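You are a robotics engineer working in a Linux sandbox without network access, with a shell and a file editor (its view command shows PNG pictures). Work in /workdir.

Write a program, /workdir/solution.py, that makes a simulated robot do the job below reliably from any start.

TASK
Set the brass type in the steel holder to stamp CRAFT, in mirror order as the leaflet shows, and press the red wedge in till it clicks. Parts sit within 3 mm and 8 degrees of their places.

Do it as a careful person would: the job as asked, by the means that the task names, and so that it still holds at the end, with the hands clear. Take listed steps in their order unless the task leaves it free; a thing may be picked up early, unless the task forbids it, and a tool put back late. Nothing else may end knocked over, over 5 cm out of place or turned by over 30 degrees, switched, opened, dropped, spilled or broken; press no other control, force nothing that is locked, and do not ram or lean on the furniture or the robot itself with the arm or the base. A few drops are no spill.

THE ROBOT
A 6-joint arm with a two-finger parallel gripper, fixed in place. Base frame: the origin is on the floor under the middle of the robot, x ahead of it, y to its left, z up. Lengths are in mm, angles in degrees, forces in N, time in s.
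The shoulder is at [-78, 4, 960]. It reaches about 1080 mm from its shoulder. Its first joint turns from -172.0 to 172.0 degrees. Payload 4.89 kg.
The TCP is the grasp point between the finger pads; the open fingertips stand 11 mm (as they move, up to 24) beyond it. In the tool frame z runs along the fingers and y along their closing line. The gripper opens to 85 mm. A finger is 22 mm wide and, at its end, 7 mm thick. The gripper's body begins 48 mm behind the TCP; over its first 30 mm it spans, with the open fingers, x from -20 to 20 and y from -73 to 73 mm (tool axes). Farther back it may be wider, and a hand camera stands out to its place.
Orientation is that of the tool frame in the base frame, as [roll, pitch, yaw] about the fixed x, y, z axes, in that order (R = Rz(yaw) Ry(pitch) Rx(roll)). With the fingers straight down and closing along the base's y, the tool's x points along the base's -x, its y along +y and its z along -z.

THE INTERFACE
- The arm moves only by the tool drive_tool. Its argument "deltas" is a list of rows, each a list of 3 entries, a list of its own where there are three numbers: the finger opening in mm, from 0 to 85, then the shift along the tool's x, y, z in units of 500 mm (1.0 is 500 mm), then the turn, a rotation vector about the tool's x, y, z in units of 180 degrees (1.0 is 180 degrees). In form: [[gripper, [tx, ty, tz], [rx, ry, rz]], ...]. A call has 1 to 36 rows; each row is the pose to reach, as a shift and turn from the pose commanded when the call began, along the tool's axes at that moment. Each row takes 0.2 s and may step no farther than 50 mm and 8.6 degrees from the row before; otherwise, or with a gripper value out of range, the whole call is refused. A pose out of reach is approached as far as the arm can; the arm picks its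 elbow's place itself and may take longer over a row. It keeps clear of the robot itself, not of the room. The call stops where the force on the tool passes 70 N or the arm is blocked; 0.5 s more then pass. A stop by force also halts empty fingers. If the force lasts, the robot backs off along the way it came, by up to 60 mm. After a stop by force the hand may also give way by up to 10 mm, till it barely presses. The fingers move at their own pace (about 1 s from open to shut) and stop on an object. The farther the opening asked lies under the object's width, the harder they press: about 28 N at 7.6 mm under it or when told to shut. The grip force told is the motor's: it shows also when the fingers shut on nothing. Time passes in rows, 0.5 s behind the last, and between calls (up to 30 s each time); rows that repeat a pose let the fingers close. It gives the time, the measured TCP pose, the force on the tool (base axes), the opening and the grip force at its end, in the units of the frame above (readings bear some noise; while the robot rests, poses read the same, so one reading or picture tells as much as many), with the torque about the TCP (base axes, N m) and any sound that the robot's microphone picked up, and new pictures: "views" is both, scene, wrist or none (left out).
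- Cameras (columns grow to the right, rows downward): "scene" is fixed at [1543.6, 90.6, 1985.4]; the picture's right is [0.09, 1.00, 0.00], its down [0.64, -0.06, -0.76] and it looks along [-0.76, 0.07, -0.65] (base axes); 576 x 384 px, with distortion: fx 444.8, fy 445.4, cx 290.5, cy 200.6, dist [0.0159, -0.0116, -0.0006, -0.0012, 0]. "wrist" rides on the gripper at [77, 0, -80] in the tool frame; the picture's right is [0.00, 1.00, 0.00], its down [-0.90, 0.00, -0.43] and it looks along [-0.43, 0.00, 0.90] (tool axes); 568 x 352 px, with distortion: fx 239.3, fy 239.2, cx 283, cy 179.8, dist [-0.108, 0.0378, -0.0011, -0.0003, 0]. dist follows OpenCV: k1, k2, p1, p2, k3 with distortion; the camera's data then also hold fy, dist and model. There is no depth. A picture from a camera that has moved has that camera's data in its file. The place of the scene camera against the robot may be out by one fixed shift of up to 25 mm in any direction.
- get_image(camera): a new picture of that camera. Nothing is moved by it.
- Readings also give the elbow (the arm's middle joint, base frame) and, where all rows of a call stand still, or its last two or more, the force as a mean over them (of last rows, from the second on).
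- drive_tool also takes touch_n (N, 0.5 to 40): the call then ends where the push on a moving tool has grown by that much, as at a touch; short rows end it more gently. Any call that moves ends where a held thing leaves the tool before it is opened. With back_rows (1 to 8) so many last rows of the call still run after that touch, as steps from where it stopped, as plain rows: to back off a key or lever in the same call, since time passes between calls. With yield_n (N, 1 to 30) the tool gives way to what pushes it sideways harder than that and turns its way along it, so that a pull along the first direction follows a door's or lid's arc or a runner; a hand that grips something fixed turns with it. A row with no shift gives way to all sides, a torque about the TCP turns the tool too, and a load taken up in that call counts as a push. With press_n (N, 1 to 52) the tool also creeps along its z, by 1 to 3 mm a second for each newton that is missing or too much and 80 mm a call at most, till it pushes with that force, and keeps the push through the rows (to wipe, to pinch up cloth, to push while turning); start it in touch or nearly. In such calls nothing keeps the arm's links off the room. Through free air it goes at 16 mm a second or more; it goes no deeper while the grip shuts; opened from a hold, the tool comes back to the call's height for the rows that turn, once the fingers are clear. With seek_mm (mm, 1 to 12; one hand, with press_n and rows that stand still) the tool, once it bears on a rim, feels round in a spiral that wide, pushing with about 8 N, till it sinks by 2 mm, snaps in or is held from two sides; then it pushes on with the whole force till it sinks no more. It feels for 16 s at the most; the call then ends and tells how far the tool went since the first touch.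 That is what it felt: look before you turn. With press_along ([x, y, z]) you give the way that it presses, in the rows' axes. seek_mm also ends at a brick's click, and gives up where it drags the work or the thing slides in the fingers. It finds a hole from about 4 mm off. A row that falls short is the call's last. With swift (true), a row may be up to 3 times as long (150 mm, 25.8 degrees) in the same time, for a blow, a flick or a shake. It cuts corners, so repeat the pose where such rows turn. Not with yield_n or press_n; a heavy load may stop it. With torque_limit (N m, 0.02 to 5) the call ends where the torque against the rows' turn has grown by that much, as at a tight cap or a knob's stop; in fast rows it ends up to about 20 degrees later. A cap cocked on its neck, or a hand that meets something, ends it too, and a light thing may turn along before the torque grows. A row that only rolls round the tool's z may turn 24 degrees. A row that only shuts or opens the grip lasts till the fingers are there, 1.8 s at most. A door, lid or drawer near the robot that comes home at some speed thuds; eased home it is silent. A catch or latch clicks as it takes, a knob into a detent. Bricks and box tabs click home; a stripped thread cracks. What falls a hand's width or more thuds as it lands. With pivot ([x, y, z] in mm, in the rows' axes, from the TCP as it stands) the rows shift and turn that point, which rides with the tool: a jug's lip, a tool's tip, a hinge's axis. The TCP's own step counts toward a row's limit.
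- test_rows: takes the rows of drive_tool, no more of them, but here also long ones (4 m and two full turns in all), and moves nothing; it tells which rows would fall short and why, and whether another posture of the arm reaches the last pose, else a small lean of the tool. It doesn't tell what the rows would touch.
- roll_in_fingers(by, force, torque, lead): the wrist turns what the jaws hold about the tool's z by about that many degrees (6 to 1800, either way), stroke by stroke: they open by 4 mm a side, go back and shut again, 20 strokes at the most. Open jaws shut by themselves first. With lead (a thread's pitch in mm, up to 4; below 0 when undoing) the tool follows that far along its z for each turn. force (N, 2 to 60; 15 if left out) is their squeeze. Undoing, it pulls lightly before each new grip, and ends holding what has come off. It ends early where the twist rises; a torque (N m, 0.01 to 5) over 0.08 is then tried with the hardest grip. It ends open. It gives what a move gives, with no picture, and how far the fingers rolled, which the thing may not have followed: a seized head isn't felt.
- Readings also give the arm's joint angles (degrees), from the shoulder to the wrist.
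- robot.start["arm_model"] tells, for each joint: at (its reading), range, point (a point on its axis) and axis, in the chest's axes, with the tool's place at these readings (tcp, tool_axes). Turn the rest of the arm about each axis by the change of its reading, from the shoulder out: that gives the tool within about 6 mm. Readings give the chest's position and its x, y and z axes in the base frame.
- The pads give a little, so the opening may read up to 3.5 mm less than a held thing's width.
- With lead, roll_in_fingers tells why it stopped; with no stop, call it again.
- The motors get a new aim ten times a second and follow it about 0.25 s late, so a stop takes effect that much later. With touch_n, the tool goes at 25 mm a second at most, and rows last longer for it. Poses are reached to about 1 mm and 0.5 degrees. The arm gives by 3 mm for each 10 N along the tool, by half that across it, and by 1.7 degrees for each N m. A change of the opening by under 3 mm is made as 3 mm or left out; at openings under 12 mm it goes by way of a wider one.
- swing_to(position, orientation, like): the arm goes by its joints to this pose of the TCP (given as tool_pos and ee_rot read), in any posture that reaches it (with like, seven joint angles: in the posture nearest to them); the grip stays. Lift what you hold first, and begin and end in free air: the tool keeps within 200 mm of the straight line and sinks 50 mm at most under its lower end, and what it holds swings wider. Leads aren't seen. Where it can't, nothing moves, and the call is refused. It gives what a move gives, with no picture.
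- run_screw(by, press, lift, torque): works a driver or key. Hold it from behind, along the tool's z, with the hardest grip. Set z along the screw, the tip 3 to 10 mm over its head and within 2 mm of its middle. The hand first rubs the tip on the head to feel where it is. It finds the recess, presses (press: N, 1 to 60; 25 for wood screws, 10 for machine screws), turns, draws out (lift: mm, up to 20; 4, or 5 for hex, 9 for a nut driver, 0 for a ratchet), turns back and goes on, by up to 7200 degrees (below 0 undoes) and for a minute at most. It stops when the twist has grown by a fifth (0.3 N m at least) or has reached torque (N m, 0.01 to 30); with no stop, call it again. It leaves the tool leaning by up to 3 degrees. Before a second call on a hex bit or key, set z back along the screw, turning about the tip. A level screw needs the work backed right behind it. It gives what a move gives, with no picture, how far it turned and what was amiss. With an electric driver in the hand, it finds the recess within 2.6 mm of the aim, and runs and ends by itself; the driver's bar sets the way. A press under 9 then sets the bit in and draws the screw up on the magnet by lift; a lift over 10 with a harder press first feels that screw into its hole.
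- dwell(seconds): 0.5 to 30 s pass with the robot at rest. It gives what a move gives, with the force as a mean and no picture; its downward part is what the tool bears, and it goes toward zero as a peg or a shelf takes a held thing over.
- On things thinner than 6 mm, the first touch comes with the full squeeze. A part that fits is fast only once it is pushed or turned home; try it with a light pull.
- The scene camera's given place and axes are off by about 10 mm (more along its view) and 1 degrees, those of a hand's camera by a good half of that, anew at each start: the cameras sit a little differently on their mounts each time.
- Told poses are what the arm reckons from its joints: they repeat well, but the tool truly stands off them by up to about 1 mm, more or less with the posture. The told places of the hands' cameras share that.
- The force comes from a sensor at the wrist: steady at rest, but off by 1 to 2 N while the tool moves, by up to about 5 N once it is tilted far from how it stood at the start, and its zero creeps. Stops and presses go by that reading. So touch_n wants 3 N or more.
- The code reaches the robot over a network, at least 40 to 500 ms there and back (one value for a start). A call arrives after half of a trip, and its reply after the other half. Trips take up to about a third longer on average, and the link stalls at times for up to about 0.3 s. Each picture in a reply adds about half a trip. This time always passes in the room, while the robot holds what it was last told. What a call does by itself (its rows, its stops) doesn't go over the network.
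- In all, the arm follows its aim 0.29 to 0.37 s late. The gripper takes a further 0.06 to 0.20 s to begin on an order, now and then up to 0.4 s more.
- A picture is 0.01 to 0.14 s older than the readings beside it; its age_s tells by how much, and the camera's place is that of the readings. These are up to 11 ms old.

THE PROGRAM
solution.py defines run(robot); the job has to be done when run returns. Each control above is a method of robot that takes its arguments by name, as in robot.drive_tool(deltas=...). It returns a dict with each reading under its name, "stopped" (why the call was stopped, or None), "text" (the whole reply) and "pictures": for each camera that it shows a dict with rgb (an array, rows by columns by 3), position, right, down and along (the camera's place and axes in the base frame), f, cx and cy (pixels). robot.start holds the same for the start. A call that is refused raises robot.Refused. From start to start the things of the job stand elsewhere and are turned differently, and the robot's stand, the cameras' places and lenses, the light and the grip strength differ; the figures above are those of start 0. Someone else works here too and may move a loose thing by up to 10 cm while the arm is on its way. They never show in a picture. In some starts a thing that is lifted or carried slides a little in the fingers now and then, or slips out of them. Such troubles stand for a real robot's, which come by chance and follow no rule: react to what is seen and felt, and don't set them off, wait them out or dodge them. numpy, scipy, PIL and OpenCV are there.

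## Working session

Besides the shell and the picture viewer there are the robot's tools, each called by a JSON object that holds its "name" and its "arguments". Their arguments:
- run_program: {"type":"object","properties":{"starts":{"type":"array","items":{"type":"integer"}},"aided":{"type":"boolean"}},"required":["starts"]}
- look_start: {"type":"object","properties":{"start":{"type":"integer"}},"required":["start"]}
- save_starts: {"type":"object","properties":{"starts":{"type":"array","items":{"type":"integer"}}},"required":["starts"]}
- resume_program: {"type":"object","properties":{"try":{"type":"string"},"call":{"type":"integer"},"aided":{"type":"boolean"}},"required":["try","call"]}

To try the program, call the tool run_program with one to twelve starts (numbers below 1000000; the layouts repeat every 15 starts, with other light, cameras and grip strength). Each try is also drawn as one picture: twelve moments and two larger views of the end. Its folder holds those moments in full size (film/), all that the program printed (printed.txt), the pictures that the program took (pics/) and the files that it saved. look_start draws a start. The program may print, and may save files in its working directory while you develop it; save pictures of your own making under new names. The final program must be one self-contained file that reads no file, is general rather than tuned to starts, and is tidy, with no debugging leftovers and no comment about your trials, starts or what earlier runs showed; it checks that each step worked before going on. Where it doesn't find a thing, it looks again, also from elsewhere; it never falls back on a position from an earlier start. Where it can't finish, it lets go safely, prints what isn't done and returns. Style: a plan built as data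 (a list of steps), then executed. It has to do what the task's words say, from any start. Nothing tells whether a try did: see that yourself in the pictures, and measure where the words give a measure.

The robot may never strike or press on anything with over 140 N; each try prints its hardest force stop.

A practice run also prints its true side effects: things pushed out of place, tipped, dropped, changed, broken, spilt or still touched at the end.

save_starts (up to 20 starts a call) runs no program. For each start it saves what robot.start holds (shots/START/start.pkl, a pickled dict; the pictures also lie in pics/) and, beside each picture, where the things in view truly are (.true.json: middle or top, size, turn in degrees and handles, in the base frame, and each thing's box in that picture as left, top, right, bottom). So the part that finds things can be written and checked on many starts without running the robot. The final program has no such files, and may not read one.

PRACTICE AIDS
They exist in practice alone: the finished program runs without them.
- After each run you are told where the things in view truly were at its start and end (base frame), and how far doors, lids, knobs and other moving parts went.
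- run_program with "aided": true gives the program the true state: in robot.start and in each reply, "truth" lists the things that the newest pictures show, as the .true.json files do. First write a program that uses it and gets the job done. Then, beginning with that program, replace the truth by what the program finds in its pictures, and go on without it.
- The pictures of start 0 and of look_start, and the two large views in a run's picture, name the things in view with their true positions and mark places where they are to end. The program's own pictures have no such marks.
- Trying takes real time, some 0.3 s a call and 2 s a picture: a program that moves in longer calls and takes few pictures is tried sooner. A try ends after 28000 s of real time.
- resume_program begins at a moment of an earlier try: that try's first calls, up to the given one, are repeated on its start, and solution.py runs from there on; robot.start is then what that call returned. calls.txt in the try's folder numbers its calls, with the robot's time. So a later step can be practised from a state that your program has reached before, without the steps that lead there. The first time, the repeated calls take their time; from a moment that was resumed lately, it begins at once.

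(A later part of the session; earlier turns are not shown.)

```bash
cd /workdir && ls dev && cat build.sh && wc -l dev/[1-5][0-9]_*.py && cat dev/53_job.py
```

```text
10_base.py
20_letters.py
30_holder.py
30_parts.py
40_relief.py
50_pilot.py
51_eye.py
52_hand.py
53_job.py
appendix.py
collect.py
ed.py
exp_probe.py
exp_wedge.py
exp_wedge2.py
fake.py
faults.json
inject.py
learn.py
load.py
look_holder.py
mini.py
mont.py
strokes.py
sum.sh
t_chart.py
t_col.py
t_col2.py
t_exam.py
t_far.py
t_fp.py
t_glare.py
t_hand.py
t_hold.py
t_holder.py
t_inh2.py
t_inhand.py
t_let.py
t_let2.py
t_lower.py
t_lying.py
t_out.py
t_parts.py
t_rel2.py
t_relief.py
t_sv.py
t_sv2.py
t_v.py
t_z.py
v0.py
#!/bin/bash
cd /workdir; cat dev/[1-5][0-9]_*.py > solution.py
[ "$1" = final ] || cat dev/appendix.py >> solution.py
python -m py_compile solution.py && wc -l solution.py; rm -rf __pycache__
  325 dev/10_base.py
  195 dev/20_letters.py
   85 dev/30_holder.py
  169 dev/30_parts.py
  137 dev/40_relief.py
  118 dev/50_pilot.py
  294 dev/51_eye.py
  201 dev/52_hand.py
  279 dev/53_job.py
 1803 total


# ---------------------------------------------------------------- the job

END = SLOT_LENGTH / 2 - 8.2     # how far from the slot's middle the wedge stands at an end
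SHOULDER = (SLOT_LENGTH + HOLDER[0]) / 4    # the middle of the top beyond the slot's end
RUN_UP = 6.0                    # a letter goes in this far short of its place and is slid home


def seat(letter):
    """Where along the slot the middle of a letter belongs."""
    before = WORD[:WORD.index(letter)]
    return SLOT_LENGTH / 2 - sum(TYPE_WIDTH[other] for other in before) - TYPE_WIDTH[letter] / 2


class Job:
    """The steps of the plan. Each raises Trouble unless it has seen or felt that it worked."""

    def __init__(self, robot):
        self.arm = Arm(robot)
        self.pilot = Pilot(self.arm)
        self.eye = Eye(robot, self.pilot)
        self.hand = Hand(self.pilot, self.eye)
        self.done = set()
        self.locked = False

    @property
    def bench(self):
        return self.pilot.bench

    def in_slot(self, part, x, lift=0.0):
        """The pose of a part that stands in the slot at x, or so far above its floor."""
        return self.bench.holder @ shift(x, 0, part.size[2] / 2 - SLOT_DEPTH + lift)

    def slot_place(self, part, pose):
        """Where the part's foot is: along the slot, across it, and above its floor."""
        x, y, _ = place(inverse(self.bench.holder), pose[:3, 3])
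        return np.array([x, y, part.foot(pose) - self.bench.holder[2, 3] + SLOT_DEPTH])

    def to_floor(self):
        """How far the held part is above the slot's floor."""
        return self.slot_place(self.pilot.held, self.pilot.load)[2]

    def survey(self):
        self.eye.survey()

    def find_catch(self):
        """Only one end of the slot has the catch for the wedge. It does not show, but the wedge stands higher on it."""
        wedge, pilot = self.bench.parts[WEDGE], self.pilot
        self.hand.fetch(wedge, [self.in_slot(wedge, side * END, 6) for side in (1, -1)])
        steps = []
        for side in (1, -1):
            self.lower(side * (END - 7))
            floor, along = self.arm.pose[2, 3], side * self.bench.holder[:3, 0]
            pilot.go(shift(z=2.5) @ self.arm.aim)
            if not pilot.feel(16 * along, 3.0, 0.6):
                raise Trouble("the wedge did not meet the slot's end")
            pilot.go(shift(*(-0.3 * along)) @ self.arm.aim)
            if not pilot.feel(-5 * UP, 3.0, 0.5):
                raise Trouble("the wedge did not meet the slot's floor")
            steps.append(self.arm.pose[2, 3] - floor)
            pilot.go(shift(*(-2 * along)) @ self.arm.aim)
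            pilot.approach(pilot.raised(self.arm.aim, 14))
        if not (0.7 < max(steps) < 2.0 and abs(min(steps)) < 0.5):
            raise Trouble("the two ends of the slot could not be told apart")
        if steps[0] > steps[1]:
            self.bench.holder = self.bench.holder @ turn(z=180)

    def put_by(self):
        if part := self.pilot.held:
            self.hand.set_aside(self.hand.fitting(part, [self.in_slot(part, 0, 30)]))

    def set_letter(self, letter):
        part, pilot = self.bench.parts[letter], self.pilot
        self.clear_slot(part)
        self.hand.fetch(part, [self.in_slot(part, seat(letter) - RUN_UP, 8)])
        self.lower(seat(letter) - RUN_UP)
        pilot.go(shift(z=1.0) @ self.arm.aim)
        if not pilot.feel((RUN_UP + 8) * self.bench.holder[:3, 0], 3.0, 0.6):
            raise Trouble(f"{letter} did not meet what it is to stand against")
        pilot.feel(-4 * UP, 3.0, 0.6)
        self.hand.release()
        self.bench.seated.append(part)
        self.check_row(self.eye.snap())

    def put_wedge(self):
        wedge, last = self.bench.parts[WEDGE], self.bench.parts[WORD[-1]]
        self.clear_slot(wedge)
        self.hand.fetch(wedge, [self.in_slot(wedge, x, 16) for x in (-END, -SHOULDER)])
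        self.gauge()
        self.arm.sounds.clear()
        row_end = self.slot_place(last, last.pose)[0] - last.size[0] / 2
        self.lower((row_end - SLOT_LENGTH / 2) / 2 - 0.9, True)
        self.hand.release()
        self.bench.seated.append(wedge)
        self.check_row()

    def press_wedge(self):
        pilot = self.pilot
        for force in (30.0, 40.0):
            self.hover(lambda: pilot.raised(self.pressing_pose(), 40))
            pose = self.pressing_pose()
            pilot.travel(pilot.raised(pose, 30))
            pilot.approach(shift(z=7) @ pose)
            pilot.settle(shift(z=7) @ pose)
            self.arm.slide(-(10 + 0.4 * force) * UP, 1.5, touch_n=force)
            self.locked = any(word in sound for sound in self.arm.sounds for word in ("snap", "click"))
            pilot.rise(40)
            if self.locked:
                return
            self.check_row()
        raise Trouble("the wedge did not click")

    def pressing_pose(self):
        """The shut fingertips on the middle of the wedge's head."""
        wedge, holder = self.bench.parts[WEDGE], self.bench.holder
        head = self.in_slot(wedge, -END) @ shift(z=wedge.size[2] / 2)
        options = []
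        for yaw, lean in itertools.product(range(0, 360, 90), LEANS):
            pose = head @ hanging(yaw, lean) @ shift(PAD * np.sign(lean), 0, -fingertip(0))
            options.append((0.3 * abs(lean) + (yaw != 180) + self.pilot.cost(shift(z=4) @ pose, 0, wedge), pose))
        cost, pose = min(options, key=lambda option: option[0])
        if cost == np.inf:
            raise Trouble("the wedge is out of reach")
        return pose

    def gauge(self):
        """Touches the held part down on the holder's top, to learn how deep it sits in the fingers."""
        pilot, part = self.pilot, self.pilot.held
        self.hover(lambda: pilot.raised(self.in_slot(part, -END) @ pilot.grasp.pose, 42))
        pilot.approach(self.in_slot(part, -SHOULDER, SLOT_DEPTH + 7) @ pilot.grasp.pose)
        if not pilot.feel(-14 * UP, 3.0, 0.6):
            raise Trouble(f"{part.name} did not meet the holder's top")
        higher = SLOT_DEPTH - self.to_floor()
        pilot.grasp = replace(pilot.grasp, pose=shift(z=-higher) @ pilot.grasp.pose)
        pilot.rise(20)

    def lower(self, x, tight=False):
        """Lowers the held part to the floor of the slot, at x; where it lands on something, a little beside."""
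        pilot, part = self.pilot, self.pilot.held
        for miss in ((0, 0), (0, 0.9), (0, -0.9), (1.2, 0), (0, 1.8), (0, -1.8)):
            self.hand.check_hold(self.hover(lambda: pilot.raised(self.in_slot(part, x) @ pilot.grasp.pose, 42)))
            goal = self.in_slot(part, x, SLOT_DEPTH + 3) @ shift(*miss) @ pilot.grasp.pose
            pilot.go(pilot.raised(goal, 14))
            pilot.settle(pilot.raised(goal, 14))
            touched = pilot.feel(goal[:3, 3] - self.arm.pose[:3, 3], 4.0, 2.5)
            if not touched:
                pilot.settle(goal)
                touched = pilot.feel(-11 * UP, 4.0, 1.2) or pilot.feel(-9 * UP, 3.0, 0.6)
            if tight and 3 < self.to_floor() < SLOT_DEPTH - 0.6:    # from here its taper guides it
                pilot.feel(-(self.to_floor() + 3) * UP, 9.0, 0.8)
            height = self.to_floor()
            if touched and height < SLOT_DEPTH / 2:
                return
            pilot.approach(pilot.raised(self.arm.aim, 14))
            if height > SLOT_DEPTH + 5:
                break
        raise Trouble(f"{part.name} does not go into the slot")

    def hover(self, where):
        """Takes the shut hand to a place over the holder, and makes sure that it is there. Returns the picture."""
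        stayed = False
        for _ in range(3):
            self.pilot.travel(where(), 0)
            view = self.eye.snap()
            if self.eye.confirm_holder(view) or stayed:
                return view
            stayed = self.eye.holder_stayed()
        raise Trouble("the holder does not stay put")

    def clear_slot(self, coming):
        """Takes out whatever has got into the free part of the slot, from the wedge's end on."""
        loose = [part for part in map(self.bench.parts.get, (*WORD, WEDGE))
                 if part.pose is not None and part not in (coming, *self.bench.seated)]
        for part in sorted(loose, key=lambda part: self.slot_place(part, part.pose)[0]):
            if self.bench.on_holder(part.pose[:3, 3]):
                self.hand.fetch(part, [self.in_slot(part, 0, 30)])
                self.put_by()

    def check_row(self, view=None):
        if astray := self.review(view):
            raise Trouble(f"{astray[0].name} is not in its place")

    def review(self, view=None):
        """The first part that doesn't stand where it was set, and all after it. They are to be set anew."""
        bench, faults = self.bench, None
        for distance in (150, 170, 190):
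            view = view or self.eye.look(bench.holder[:3, 3], heading(bench.holder[:3, 0]), 0, distance, 8, 105)
            if view and (self.eye.confirm_holder(view) or self.eye.holder_stayed()):
                faults = [k for k, part in enumerate(bench.seated) if not self.stands(part, view)]
                if not faults:
                    return []
            view = None
        if faults is None:
            raise Trouble("the row is not to be seen")
        astray = bench.seated[faults[0]:]
        if not self.locked:
            del bench.seated[faults[0]:]
            self.done -= {step for step in PLAN if step.part in [part.name for part in astray]}
            for part in astray:
                part.sure = False
        return astray

    def stands(self, part, view):
        expected = self.in_slot(part, -END, 0.6) if part.name == WEDGE else self.in_slot(part, seat(part.name))
        pose = self.eye.refit(part, view, expected)
        if pose is not None:
            error = inverse(expected) @ pose
            if norm(error[:3, 3]) < 2.5 and norm(rotvec(error)) < 6:
                part.pose = pose
                return True
        return False

    def recover(self):
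        """After a step has failed: gets the hand empty and clear, and looks the holder and the row over."""
        if self.bench is None or self.bench.holder is None:
            return
        self.withdraw()
        self.put_by()
        self.eye.locate_holder()
        if self.bench.seated:
            self.review()

    def withdraw(self):
        lift = self.bench.height + 110 - self.arm.aim[2, 3]
        self.arm.follow(self.arm.line(self.arm.aim, self.pilot.raised(self.arm.aim, lift), 8))
        self.pilot.check()

    def let_go(self):
        """Where the job is given up: sets down what is still held, right where it is."""
        if self.pilot.held:
            self.pilot.feel((self.bench.height - self.arm.aim[2, 3]) * UP, 4.0, 2.5)
            self.hand.release()
        if self.bench:
            self.withdraw()


@dataclass(frozen=True)
class Step:
    says: str
    action: object
    arguments: tuple = ()
    part: str = None


PLAN = [
    Step("find the type, the wedge and the holder", Job.survey),
    Step("feel which end of the slot takes the wedge", Job.find_catch),
    Step("stand the wedge aside", Job.put_by),
    *[Step(f"set {letter}", Job.set_letter, (letter,), letter) for letter in WORD],
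    Step("put the wedge in", Job.put_wedge, (), WEDGE),
    Step("press the wedge till it clicks", Job.press_wedge, (), WEDGE),
    Step("look the work over", Job.check_row),
]
TROUBLES = 14


def attempt(robot, says, action, *arguments):
    """Runs an action. Returns whether it worked, and says why not."""
    try:
        action(*arguments)
    except (Trouble, robot.Refused) as trouble:
        print(f"Could not {says}: {trouble}.")
        return False
    return True


def run(robot):
    job, troubles = Job(robot), 0
    while troubles < TROUBLES and (steps := [step for step in PLAN if step not in job.done]):
        if attempt(robot, steps[0].says, steps[0].action, job, *steps[0].arguments):
            job.done.add(steps[0])
        else:
            troubles += 1
            any(attempt(robot, "free the hand", job.recover) for _ in range(3))
    undone = [step.says for step in PLAN if step not in job.done]
    if undone:
        attempt(robot, "let go", job.let_go)
    print("Not done: " + "; ".join(undone) + "." if undone else f"{WORD} is set and the wedge has clicked.")
```

```bash
cd /workdir && cat dev/52_hand.py
```

```text
# ---------------------------------------------------------------- taking hold and letting go

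LEANS = (0, 7, -7, 14, -14, 22, -22)
STEEP_LEANS = (30, -30, 38, -38, 46, -46, 55, -55)
TIPPINGS = ((-30, 60), (60, -30))
SPREAD = 12.0           # how much wider than a part the fingers open
REGRASP = 9.0           # the cost of setting a part down and taking it anew


@dataclass
class Grasp:
    pose: np.ndarray    # of the tool, in the part's frame
    width: float
    cost: float
    lean: float         # of the tool when it sets the part down


def make_grasp(part, quarter, lean, ahead, lift, lean_down):
    """Fingers on two sides of a part, their lowest corner lift above its foot, their tips ahead of its middle."""
    length, width, height = np.abs(quarter[:3, :3].T) @ part.size
    tips = shift(ahead, 0, lift - height / 2 + PAD * abs(np.sin(np.radians(lean)))) @ hanging(0, lean)
    side = place(inverse(tips), lattice(corners((-length / 2, 0, -height / 2), (length / 2, 0, height / 2)), (12, 1, 12)))
    covered = length * height * np.mean((np.abs(side[:, 0]) < PAD) & (side[:, 2] < 0))
    cost = 0.1 * min(abs(lean), 30) + 0.03 * max(0, 150 - covered) + 0.2 * max(0, 22 - width)
    return Grasp(quarter @ tips @ shift(z=-fingertip(width)), width, cost, lean_down)


def setting_grasps(part):
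    """Grasps of an upright part that keep the fingers above the holder and behind the part's leading face."""
    lift = SLOT_DEPTH + (6.0 if part.name == WEDGE else 1.5)
    grasps = []
    for side, lean in itertools.product((1, -1), LEANS):
        slope = max(0, -side * np.tan(np.radians(lean))) * (TYPE_HEIGHT - lift)
        ahead = side * (part.size[0] / 2 - 1.5 - PAD * np.cos(np.radians(lean)) - slope)
        grasps.append(make_grasp(part, turn(z=90 - 90 * side), lean, ahead, lift, lean))
    return grasps


def carrying_grasps(part, pose):
    return [make_grasp(part, quarter, lean, ahead, share * np.abs(quarter[:3, 2]) @ part.size, lean)
            for quarter in part.quarters(pose) for lean in (*LEANS, *STEEP_LEANS)
            for ahead in (0, 5, -5) for share in (0.25, 0.55)]


def tipping_grasps(part, pose):
    """Grasps from which a quarter turn about the fingers' closing line brings the part's top further up."""
    grasps = []
    for quarter, (lean, lean_down), lift in itertools.product(part.quarters(pose), TIPPINGS, (2.5, 6.0)):
        half = np.abs(quarter[:3, 0]) @ part.size / 2
        rising = -np.sign(lean)
        if rising * quarter[2, 0] > quarter[2, 2] + 0.5:
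            ahead = rising * max(0, 2.5 + PAD * abs(np.sin(np.radians(lean_down))) - half)
            grasps.append(make_grasp(part, quarter, lean, ahead, lift, lean_down))
    return grasps


class Hand:
    """Picks parts up the right way round, setting them down in between where one grasp won't do."""

    def __init__(self, pilot, eye):
        self.pilot, self.eye, self.arm = pilot, eye, pilot.arm

    @property
    def bench(self):
        return self.pilot.bench

    def ranked(self, part, pose, grasps):
        """The grasps that can be made with the part at this pose, each with its cost, the best first."""
        costs = [grasp.cost + self.pilot.cost(pose @ grasp.pose, grasp.width + SPREAD, part) for grasp in grasps]
        return [(costs[k], grasps[k]) for k in np.argsort(costs)
                if costs[k] < np.inf and self.pilot.clearance(pose @ grasps[k].pose, grasps[k].width, part) > 0.5]

    def fitting(self, part, goals):
        """The best grasps with which the part can be brought to all these poses. The wedge goes in either way round."""
        grasps = []
        for grasp in setting_grasps(part):
            cost = grasp.cost + max(self.pilot.cost(goal @ grasp.pose, grasp.width + SPREAD, part) for goal in goals)
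            if cost < np.inf:
                grasps.append(replace(grasp, cost=cost))
        if not grasps:
            raise Trouble(f"the place of {part.name} is out of reach")
        return sorted(grasps, key=lambda grasp: grasp.cost)[:8]

    def direct(self, part, pose, fitting):
        """The cost, the grasp and the part's pose for taking it straight to the holder."""
        turns = (0, 180) if part.name == WEDGE else (0,)
        options = [(cost, grasp, pose @ turn(z=yaw)) for yaw in turns if tilt(pose) < 25
                   for cost, grasp in self.ranked(part, pose @ turn(z=yaw), fitting)]
        return min(options, key=lambda option: option[0], default=(np.inf, None, pose))

    def outlook(self, part, pose, fitting):
        """What it will still cost to get the part to the holder from this pose."""
        if tilt(pose) < 45:
            return self.direct(part, pose, fitting[:3])[0]
        ranked = self.ranked(part, pose, tipping_grasps(part, pose))
        return (REGRASP + 4) * round(tilt(pose) / 90) + (ranked[0][0] if ranked else np.inf)

    def resting_place(self, part, grasp, fitting):
        """The cost and the pose of the best place to set the part down from this grasp."""
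        options = [(np.inf, None)]
        for (rank, spot), yaw in itertools.product(enumerate(self.bench.spots(part)), range(0, 360, 30)):
            pose = hanging(yaw, grasp.lean) @ inverse(grasp.pose)
            pose = part.resting(shift(*(spot - pose[:3, 3])) @ pose, self.bench.height)
            cost = 0.3 * rank + self.pilot.cost(pose @ grasp.pose, grasp.width + SPREAD, part)
            if cost < min(options, key=lambda option: option[0])[0]:
                options.append((cost + min(self.outlook(part, pose, fitting), 50), pose))
        return min(options, key=lambda option: option[0])

    def transfer(self, part, fitting):
        """The cost of the best way to set the part down elsewhere, and the grasp for it."""
        options = [(np.inf, None)]
        for grasps in (tipping_grasps(part, part.pose), carrying_grasps(part, part.pose)):
            for cost, grasp in self.ranked(part, part.pose, grasps)[:3]:
                options.append((cost + REGRASP + self.resting_place(part, grasp, fitting)[0], grasp))
        return min(options, key=lambda option: option[0])

    def fetch(self, part, goals):
        """Ends with the part in the hand, in a grasp that suits these poses."""
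        for _ in range(8):
            if not part.sure:
                self.eye.locate(part)
            fitting = self.fitting(part, goals)
            cost, grasp, part.pose = self.direct(part, part.pose, fitting)
            detour, other = self.transfer(part, fitting) if cost > REGRASP + fitting[0].cost else (np.inf, None)
            if min(cost, detour) == np.inf:
                raise Trouble(f"the fingers can't get at {part.name}")
            if cost <= detour:
                if self.pick(part, grasp):
                    return
            elif self.pick(part, other):
                self.set_aside(fitting)
        raise Trouble(f"{part.name} can't be taken the right way round")

    def pick(self, part, grasp):
        """Lifts the part. Returns False where the pictures on the way call for a new plan."""
        pilot, opening = self.pilot, grasp.width + SPREAD
        goal = part.pose @ grasp.pose
        pilot.travel(pilot.raised(goal, HOVER), opening)
        for _ in range(3):
            view = self.eye.snap()
            self.eye.refresh(view, part)
            pose = self.eye.refit(part, view, part.pose)
            if pose is None or norm((pose - part.pose)[:3, 3]) > 5:
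                if part.missed is None or norm(part.missed - part.pose[:3, 3]) > 3:
                    part.missed, part.sure = part.pose[:3, 3], False
                    return False
                pose = part.pose    # a closer look has found it here all the same
            part.pose, goal = pose, pose @ grasp.pose
            if pilot.cost(goal, opening, part) == np.inf:
                return False
            if norm((goal - self.arm.pose)[:3, 3]) < 1.2:
                break
            pilot.approach(goal)
        part.sure = False
        if not -3.5 < self.arm.grip(0) - grasp.width < 2.5:
            pilot.failures.append(goal)
            self.arm.grip(opening)
            raise Trouble(f"the fingers did not close on {part.name} as they should")
        miss = (inverse(goal) @ self.arm.pose)[:3, 3] * [1, 0, 1]
        pilot.held, pilot.grasp = part, replace(grasp, pose=grasp.pose @ shift(*miss))
        pilot.rise(CROSSING + 4)
        return True

    def check_hold(self, view):
        """Measures how the held part sits in the fingers. The wedge's outline doesn't tell how deep it sits."""
        pilot, part, yaw = self.pilot, self.pilot.held, heading(view.tool[:3, 0])
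        pose = self.eye.refit(part, view, part.pose, (2, 0.5, 3, 0, 5, 0), yaw)
        if pose is not None and norm(rotvec(inverse(part.pose) @ pose)) < 7:
            slid = part.name != WEDGE and norm((pose - part.pose)[:3, 3]) > 2
            pose = self.eye.refit(part, view, part.pose, (2, 0.5, 3 * slid, 0, 0, 0), yaw)
        if pose is None or norm((pose - part.pose)[:3, 3]) > 9 or norm(rotvec(inverse(part.pose) @ pose)) > 15:
            raise Trouble(f"{part.name} has shifted in the fingers")
        part.pose, pilot.grasp = pose, replace(pilot.grasp, pose=inverse(pose) @ view.tool)

    def set_aside(self, fitting):
        """Sets the held part down on a clear piece of the bench."""
        pilot, part, grasp = self.pilot, self.pilot.held, self.pilot.grasp
        for _ in range(3):
            pose = self.resting_place(part, grasp, fitting)[1]
            if pose is None:
                raise Trouble(f"there is no place to set {part.name} down")
            pilot.travel(pilot.raised(pose @ grasp.pose, HOVER))
            self.eye.refresh(self.eye.snap())
            clear = self.bench.room(pose[None, :3, 3], part)[0] > 22
            if clear and pilot.cost(pose @ grasp.pose, grasp.width + SPREAD, part) < np.inf:
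                break
        pilot.approach(shift(z=9) @ pose @ grasp.pose)
        if not pilot.feel(-18 * UP):
            pilot.failures.append(pose @ grasp.pose)
            raise Trouble(f"{part.name} found no rest on the bench")
        self.release()

    def release(self):
        """Opens the fingers and rises clear."""
        pilot, part = self.pilot, self.pilot.held
        part.pose, part.sure, pilot.held = pilot.load, False, None
        self.arm.grip(pilot.grasp.width + SPREAD)
        pilot.approach(pilot.raised(self.arm.aim, 20))
        pilot.rise(HOVER - 20)
```

```bash
cd /workdir && cat dev/10_base.py dev/50_pilot.py
```

```text
"""Set the type CRAFT in the steel holder, mirrored, and lock it with the red wedge.

Lengths are in mm, angles in degrees, forces in N. A pose is a 4 x 4 matrix in the base frame.
"""
import functools
import itertools
from dataclasses import dataclass, replace

import cv2
import numpy as np
from scipy import ndimage
from scipy.optimize import least_squares
from scipy.spatial.transform import Rotation

UP = np.array([0.0, 0.0, 1.0])


class Trouble(Exception):
    """A step did not work."""


# ---------------------------------------------------------------- poses

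def shift(x=0.0, y=0.0, z=0.0):
    pose = np.eye(4)
    pose[:3, 3] = x, y, z
    return pose


def turn(x=0.0, y=0.0, z=0.0):
    """The turn by this rotation vector."""
    pose = np.eye(4)
    pose[:3, :3] = cv2.Rodrigues(np.radians([float(x), float(y), float(z)]))[0]
    return pose


def nudge(six):
    return shift(*six[:3]) @ turn(*six[3:6])


def inverse(pose):
    return np.linalg.inv(pose)


def place(pose, points):
    return np.asarray(points, float) @ pose[:3, :3].T + pose[:3, 3]


def rotvec(pose):
    return Rotation.from_matrix(pose[:3, :3]).as_rotvec(degrees=True)


def heading(vector):
    return np.degrees(np.arctan2(vector[1], vector[0]))


def bearing(angle):
    return np.array([np.cos(np.radians(angle)), np.sin(np.radians(angle)), 0.0])


def wrap(angle):
    return (angle + 180) % 360 - 180


def norm(vector):
    return float(np.linalg.norm(vector))


def tilt(pose):
    """The angle between the pose's z and the vertical."""
    return np.degrees(np.arccos(np.clip(pose[2, 2], -1, 1)))


def hanging(yaw, lean=0.0):
    """Fingers down with the camera's side towards yaw; a lean above 0 raises the camera."""
    return turn(z=yaw) @ turn(x=180) @ turn(y=lean)


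def yaw_and_swing(pose):
    """Splits a tool's orientation into a yaw and a swing about the tool's own x and y."""
    x, y, z, w = Rotation.from_matrix((pose @ turn(x=180))[:3, :3]).as_quat()
    yaw = np.degrees(2 * np.arctan2(z, w))
    return yaw, rotvec(inverse(hanging(yaw)) @ pose)


def corners(low, high):
    return np.array(list(itertools.product(*zip(low, high))), float)


def lattice(block, counts):
    """Points spread evenly between the eight corners of a block."""
    shares = [np.linspace((1, 0), (0, 1), count) for count in counts]
    return np.einsum("ia,jb,kc,abcx->ijkx", *shares, block.reshape(2, 2, 2, 3)).reshape(-1, 3)


# ---------------------------------------------------------------- the arm

OPEN = 85.0
PAD = 11.0              # half the width of a finger
ROW_MM, ROW_DEG, CALL_ROWS = 45.0, 8.0, 21


def fingertip(gap):
    """How far the fingertips stand beyond the TCP."""
    return float(np.interp(gap, [0, 22, 40, 60, OPEN], [24, 23.6, 22.2, 18.5, 11]))


def finger_blocks(gap):
    """The fingers and their links as convex blocks in the tool frame."""
    tip, pad = fingertip(gap), gap / 2
    cuts = [(tip, PAD, pad, pad + 7), (tip - 9, PAD, pad, pad + 7.5), (tip - 22, PAD, pad, pad + 15),
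            (tip - 40, 12, pad, pad + 19), (tip - 48, 16, 0.8 * pad, pad + 31), (-62, 19, 0.4 * pad, 53 + pad / 2)]
    rings = [corners((-x, inner, z), (x, outer, z))[::2] for z, x, inner, outer in cuts]
    return [np.r_[a, b] * [1, side, 1] for a, b in zip(rings, rings[1:]) for side in (1, -1)]


def tool_pose(reply):
    pose = shift(*reply["tool_pos"])
    pose[:3, :3] = Rotation.from_euler("xyz", reply["ee_rot"], degrees=True).as_matrix()
    return pose


class Arm:
    """Straight moves in the base frame, and what the joints allow."""

    def __init__(self, robot):
        self.robot = robot
        self.reply = robot.start
        self.pose = self.aim = tool_pose(robot.start)
        self.opening = OPEN
        self.sounds = []
        model = robot.start["arm_model"]
        points = np.array(model["point"]) + robot.start["chest position"]
        tcp = np.array(model["tcp"]) + robot.start["chest position"]
        side, fingers = np.array(model["axis"][1]), np.array(model["axis"][6])
        wrist = points[6] + fingers * ((points[5] - points[6]) @ fingers)
        self.foot = points[0]
        self.upper = norm(np.cross(points[3] - points[1], side))
        self.fore = norm(np.cross(points[4] - points[3], side))
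        self.offset = (wrist - self.foot) @ side
        self.link = norm(wrist - points[5])
        self.hand = norm(tcp - wrist)

    @property
    def gap(self):
        return self.reply["finger_gap"]

    def outward(self, point):
        """The bearing and the distance of a point from the first joint's axis."""
        ray = np.asarray(point)[:2] - self.foot[:2]
        return heading(ray), norm(ray)

    def posture(self, pose):
        """Base, elbow, wrist and roll angles at a pose, and the middles of the wrist's housings."""
        fingers = pose[:3, 2]
        wrist = pose[:3, 3] - self.hand * fingers
        azimuth, radius = self.outward(wrist)
        base = azimuth - np.degrees(np.arcsin(min(1.0, self.offset / radius)))
        side = bearing(base + 90)
        link = np.cross(fingers, side)
        link /= norm(link)
        knuckle = wrist - self.link * link
        span = norm(knuckle - self.offset * side - self.foot)
        bend = (span ** 2 - self.upper ** 2 - self.fore ** 2) / (2 * self.upper * self.fore)
        elbow = np.degrees(np.arccos(np.clip(bend, -1, 1)))
        roll = np.degrees(np.arctan2(link @ pose[:3, 1], -link @ pose[:3, 0]))
        swivel = np.degrees(np.arccos(np.clip(fingers @ side, -1, 1)))
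        return base, elbow, swivel, roll, np.array([wrist, knuckle, knuckle - self.offset * side])

    def reaches(self, pose, least_bend=12.0):
        base, elbow, swivel, roll, _ = self.posture(pose)
        return abs(base) < 160 and least_bend <= elbow < 150 and 22 < swivel < 150 and abs(roll) < 170

    def within_reach(self, pose, least_bend):
        """The pose, drawn in towards the base as far as the elbow needs."""
        step = shift(*(-2 * bearing(self.outward(pose[:3, 3])[0])))
        for _ in range(200):
            if self.posture(pose)[1] >= least_bend:
                break
            pose = step @ pose
        return pose

    def line(self, start, goal, stride=ROW_MM):
        """Poses from start to goal, turning the way round that the last joint allows."""
        (yaw0, swing0), (yaw1, swing1) = yaw_and_swing(start), yaw_and_swing(goal)
        (base0, bend0, _, roll0, _), (base1, bend1, _, roll1, _) = self.posture(start), self.posture(goal)
        expected = (base1 - base0) - (roll1 - roll0)
        spin = expected + wrap(yaw1 - yaw0 - expected)
        way = goal[:3, 3] - start[:3, 3]
        count = int(max(1, np.ceil(norm(way) / stride), np.ceil((abs(spin) + norm(swing1 - swing0)) / ROW_DEG)))
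        poses = []
        for part in np.arange(1, count + 1) / count:
            pose = (shift(*(start[:3, 3] + part * way)) @ hanging(yaw0 + part * spin)
                    @ turn(*(swing0 + part * (swing1 - swing0))))
            poses.append(self.within_reach(pose, min(bend0, bend1, 25.0) - 3))
        return poses

    def follow(self, poses, opening=None, **options):
        """Drives through the poses. Returns why the arm stopped short, or None."""
        if opening is not None:
            self.opening = float(np.clip(opening, 0, OPEN))
        rows, last = [], self.aim
        for pose in poses:
            step = inverse(last) @ pose
            count = int(max(1, np.ceil(norm(step[:3, 3]) / (ROW_MM + 3))))
            rows += [last @ nudge(np.r_[step[:3, 3], rotvec(step)] * k / count) for k in range(1, count + 1)]
            last = pose
        for first in range(0, len(rows), CALL_ROWS):
            stop = self._call(rows[first:first + CALL_ROWS], options)
            if stop:
                return stop
        return None

    def _call(self, rows, options):
        steps = [inverse(self.aim) @ row for row in rows]
        deltas = [[self.opening, (step[:3, 3] / 500).tolist(), (rotvec(step) / 180).tolist()] for step in steps]
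        self.reply = self.robot.drive_tool(deltas=deltas, **options)
        self.pose = tool_pose(self.reply)
        if self.reply.get("heard"):
            self.sounds.append(str(self.reply["heard"]))
        stop = self.reply["stopped"] or ("out of reach" if "out of reach" in self.reply["text"] else None)
        if not stop:
            self.aim = rows[-1]
        elif "row's line" in stop and norm(rotvec(steps[-1])) < 0.01:
            way = rows[-1][:3, 3] - self.aim[:3, 3]
            got = (self.pose[:3, 3] - self.aim[:3, 3]) @ way / max(way @ way, 1e-9)
            self.aim = shift(*(way * got)) @ self.aim
        else:
            self.aim = self.pose
        return stop

    def move(self, goal, stride=ROW_MM, opening=None, **options):
        poses = self.line(self.aim, goal, stride)
        return self.follow(poses + poses[-1:], opening, **options)

    def slide(self, way, stride=ROW_MM, **options):
        """Shifts the tool by a vector of the base frame."""
        count = int(max(1, np.ceil(norm(way) / stride)))
        return self.follow([shift(*(way * k / count)) @ self.aim for k in range(1, count + 1)], **options)

    def feel(self, way, force=4.0, stride=1.5):
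        """Creeps along a vector. Returns whether something stopped the tool twice at the same place."""
        goal, touched = self.aim[:3, 3] + way, None
        for _ in range(5):
            stop = self.slide(goal - self.aim[:3, 3], stride, touch_n=force)
            if not stop or "force" not in stop:
                return False
            if touched is not None and abs((self.pose[:3, 3] - touched) @ way) < 0.4 * norm(way):
                break
            touched, stride = self.pose[:3, 3], min(stride, 1.0)
        return True

    def grip(self, opening):
        self.follow([self.aim] * 2, opening)
        return self.gap


# ---------------------------------------------------------------- pictures

class View:
    """A picture, and the camera that took it. mount is the camera's error of place, shared by its views."""

    def __init__(self, picture, mount=None, tool=None, gap=OPEN):
        self.rgb = np.asarray(picture["rgb"])[..., :3].astype(np.float32)
        self.told = shift(*picture["position"])
        axes = np.array([picture["right"], picture["down"], picture["along"]]).T
        self.told[:3, :3] = Rotation.from_matrix(axes).as_matrix()
        self.focal = np.array([picture["f"], picture.get("fy", picture["f"])], float)
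        self.centre = np.array([picture["cx"], picture["cy"]], float)
        self.dist = np.array(picture.get("dist", np.zeros(5)), float)
        self.mount = np.zeros(6) if mount is None else mount
        self.tool, self.gap = tool, gap

    def shine(self):
        return np.sqrt(self.rgb[..., :2].mean(-1) + 4)

    def yellow(self):
        """Polished brass is yellow, or white where it glares."""
        return np.sqrt(np.maximum(self.rgb[..., 1] - np.minimum(self.rgb[..., 2], 180), 0) + 10)

    @property
    def pose(self):
        return self.told @ nudge(self.mount)

    @property
    def eye(self):
        return self.pose[:3, 3]

    def project(self, points, pose=None):
        pose = self.pose if pose is None else pose
        local = (np.asarray(points, float) - pose[:3, 3]) @ pose[:3, :3]
        flat = local[..., :2] / np.maximum(local[..., 2:], 1e-3)
        x, y = np.clip(flat[..., 0], -9, 9), np.clip(flat[..., 1], -9, 9)
        k1, k2, p1, p2, k3 = self.dist
        r2 = np.minimum(x * x + y * y, 3.0)
        radial = 1 + r2 * (k1 + r2 * (k2 + r2 * k3))
        bent = np.stack([x * radial + 2 * p1 * x * y + p2 * (r2 + 2 * x * x),
                         y * radial + 2 * p2 * x * y + p1 * (r2 + 2 * y * y)], -1)
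        return bent * self.focal + self.centre

    def ground(self, pixels, height):
        """The points at this height that the pixels show."""
        flat = (np.asarray(pixels, float).reshape(-1, 1, 2) - self.centre) / self.focal
        flat = cv2.undistortPoints(flat, np.eye(3), self.dist).reshape(-1, 2)
        rays = np.c_[flat, np.ones(len(flat))] @ self.pose[:3, :3].T
        return self.eye + rays * ((height - self.eye[2]) / np.minimum(rays[:, 2:], -1e-3))

    def faces(self, pose):
        """The cosine of the angle between a pose's z and the way to the camera."""
        ray = self.eye - pose[:3, 3]
        return ray @ pose[:3, 2] / norm(ray)

    def sees(self, point):
        return sample(cv2.erode(self.shown(), np.ones((25, 25))), self.project([point]))[0] > 0.5

    def shown(self, blocks=()):
        """1 where the picture shows the room, 0 at its border, on the hand and on these convex blocks."""
        mask = np.zeros(self.rgb.shape[:2], np.uint8)
        mask[3:-3, 3:-3] = 1
        hand = [] if self.tool is None else [place(self.tool, block) for block in finger_blocks(self.gap)]
        for block in hand + list(blocks):
            cv2.fillConvexPoly(mask, cv2.convexHull(np.int32(self.project(block))), 0)
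        return np.float32(mask)


# ---------------------------------------------------------------- moving among the things

HOUSING = 66.0          # the radius of the wrist's housings
CROSSING = 42.0         # the hand and its load cross the bench above this height
HOVER = 55.0


@functools.lru_cache(maxsize=None)
def hand_points(gap):
    """Points on the hand in the tool frame, and the room that each wants beyond that of the fingers."""
    fingers = np.concatenate([lattice(block, (3, 4, 2)) for block in finger_blocks(gap)])
    body = [42 * bearing(angle) + z * UP for angle in range(0, 360, 20) for z in range(-78, -200, -17)]
    bulk = np.r_[body, lattice(corners((55, -22, -110), (100, 22, -66)), (4, 4, 4))]
    return np.r_[fingers, bulk], np.r_[np.zeros(len(fingers)), np.full(len(bulk), 5.0)]


class Pilot:
    """Moves the hand, and the part that it holds, clear of the things on the bench."""

    def __init__(self, arm):
        self.arm = arm
        self.bench = None
        self.held = None
        self.grasp = None
        self.failures = []

    @property
    def load(self):
        """The pose of the held part."""
        return self.arm.pose @ inverse(self.grasp.pose)

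    def clearance(self, pose, gap, part=None, crossing=False):
        """The least room round the hand at a pose. The part that it is to take or to carry is no obstacle."""
        points, extra = hand_points(round(gap))
        load = place(inverse(self.grasp.pose), lattice(part.box, (4, 4, 4))) if crossing and part else np.zeros((0, 3))
        points = np.r_[place(pose, np.r_[points, load]), self.arm.posture(pose)[4]]
        extra = np.r_[extra, np.zeros(len(load)), [HOUSING] * 3]
        above = points[:, 2] - extra - self.bench.height - crossing * CROSSING
        return min((self.bench.room(points, part) - extra).min(), 4 * above.min())

    def cost(self, pose, gap, part):
        """How awkward it is to work at a pose; infinite where the hand can't get there."""
        if not self.arm.reaches(pose):
            return np.inf
        clearance = self.clearance(pose, gap, part)
        if clearance < 1:
            return np.inf
        _, bend, swivel, roll, _ = self.arm.posture(pose)
        failed = sum(norm(pose[:3, 3] - other[:3, 3]) < 8 and norm(rotvec(inverse(pose) @ other)) < 20
                     for other in self.failures)
        return (0.12 * max(0, 35 - bend) + 0.04 * max(0, abs(swivel - 90) - 30) + 0.02 * max(0, abs(roll) - 110)
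                + 0.06 * max(0, 13 - clearance) ** 2 + 5 * failed)

    def raised(self, pose, lift):
        return self.arm.within_reach(shift(z=max(lift, 0)) @ pose, min(self.arm.posture(pose)[1], 14))

    def route(self, goal, gaps):
        """The corners of the lowest clear way up, over and down to the goal."""
        arm, start = self.arm, self.arm.aim
        for least, top in itertools.product((6, 1), np.arange(min(start[2, 3], goal[2, 3]), self.bench.height + 330, 12)):
            ends = [self.raised(pose, top - pose[2, 3]) for pose in (start, goal)]
            plumb = [arm.within_reach(shift(*pose[:3, 3]) @ hanging(yaw_and_swing(pose)[0]), 20) for pose in ends]
            for way in (ends, [ends[0], *plumb, ends[1]]):
                poses = itertools.chain(way[:1], *(arm.line(a, b, 10) for a, b in zip(way, way[1:])))
                if all(arm.reaches(pose, 8) and self.clearance(pose, gap, self.held, True) >= least
                       for pose in poses for gap in gaps):
                    return way
        raise Trouble("there is no clear way")

    def travel(self, goal, opening=None):
        opening = None if self.held else opening
        way = self.route(goal, {round(self.arm.gap), round(self.arm.gap if opening is None else opening)})
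        self.go(way[0])
        for pose in way[1:]:
            self.go(pose, opening)
        self.go(goal)

    def go(self, goal, opening=None):
        """A straight move through free air."""
        step = inverse(self.arm.aim) @ goal
        if norm(step[:3, 3]) + norm(rotvec(step)) > 0.05 or opening not in (None, self.arm.opening):
            self.check(self.arm.move(goal, 30 if self.held else ROW_MM, opening))

    def approach(self, goal):
        """A slow straight move that ends at a touch."""
        for _ in range(2):
            stop = self.arm.follow(self.arm.line(self.arm.aim, goal, 5), touch_n=6.0)
            if not stop:
                break
            self.check()
        else:
            self.failures.append(goal)
        self.check(stop)

    def settle(self, goal):
        """Takes out the arm's small error of place."""
        error = goal[:3, 3] - self.arm.pose[:3, 3]
        if 0.3 < norm(error) < 4:
            self.go(shift(*error) @ self.arm.aim)

    def feel(self, way, force=4.0, stride=1.2):
        touched = self.arm.feel(way, force, stride)
        self.check()
        return touched

    def rise(self, lift=HOVER):
        self.go(self.raised(self.arm.aim, lift))

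    def check(self, stop=None):
        """Raises Trouble where the held part is gone or the arm has stopped short."""
        if self.held and (self.arm.gap < self.grasp.width - 5 or "left the tool" in self.arm.reply["text"]):
            part, self.held = self.held, None
            part.pose, part.sure = part.resting(self.arm.pose @ inverse(self.grasp.pose), self.bench.height), False
            raise Trouble(f"{part.name} slipped out of the fingers")
        if stop:
            raise Trouble(stop)
```

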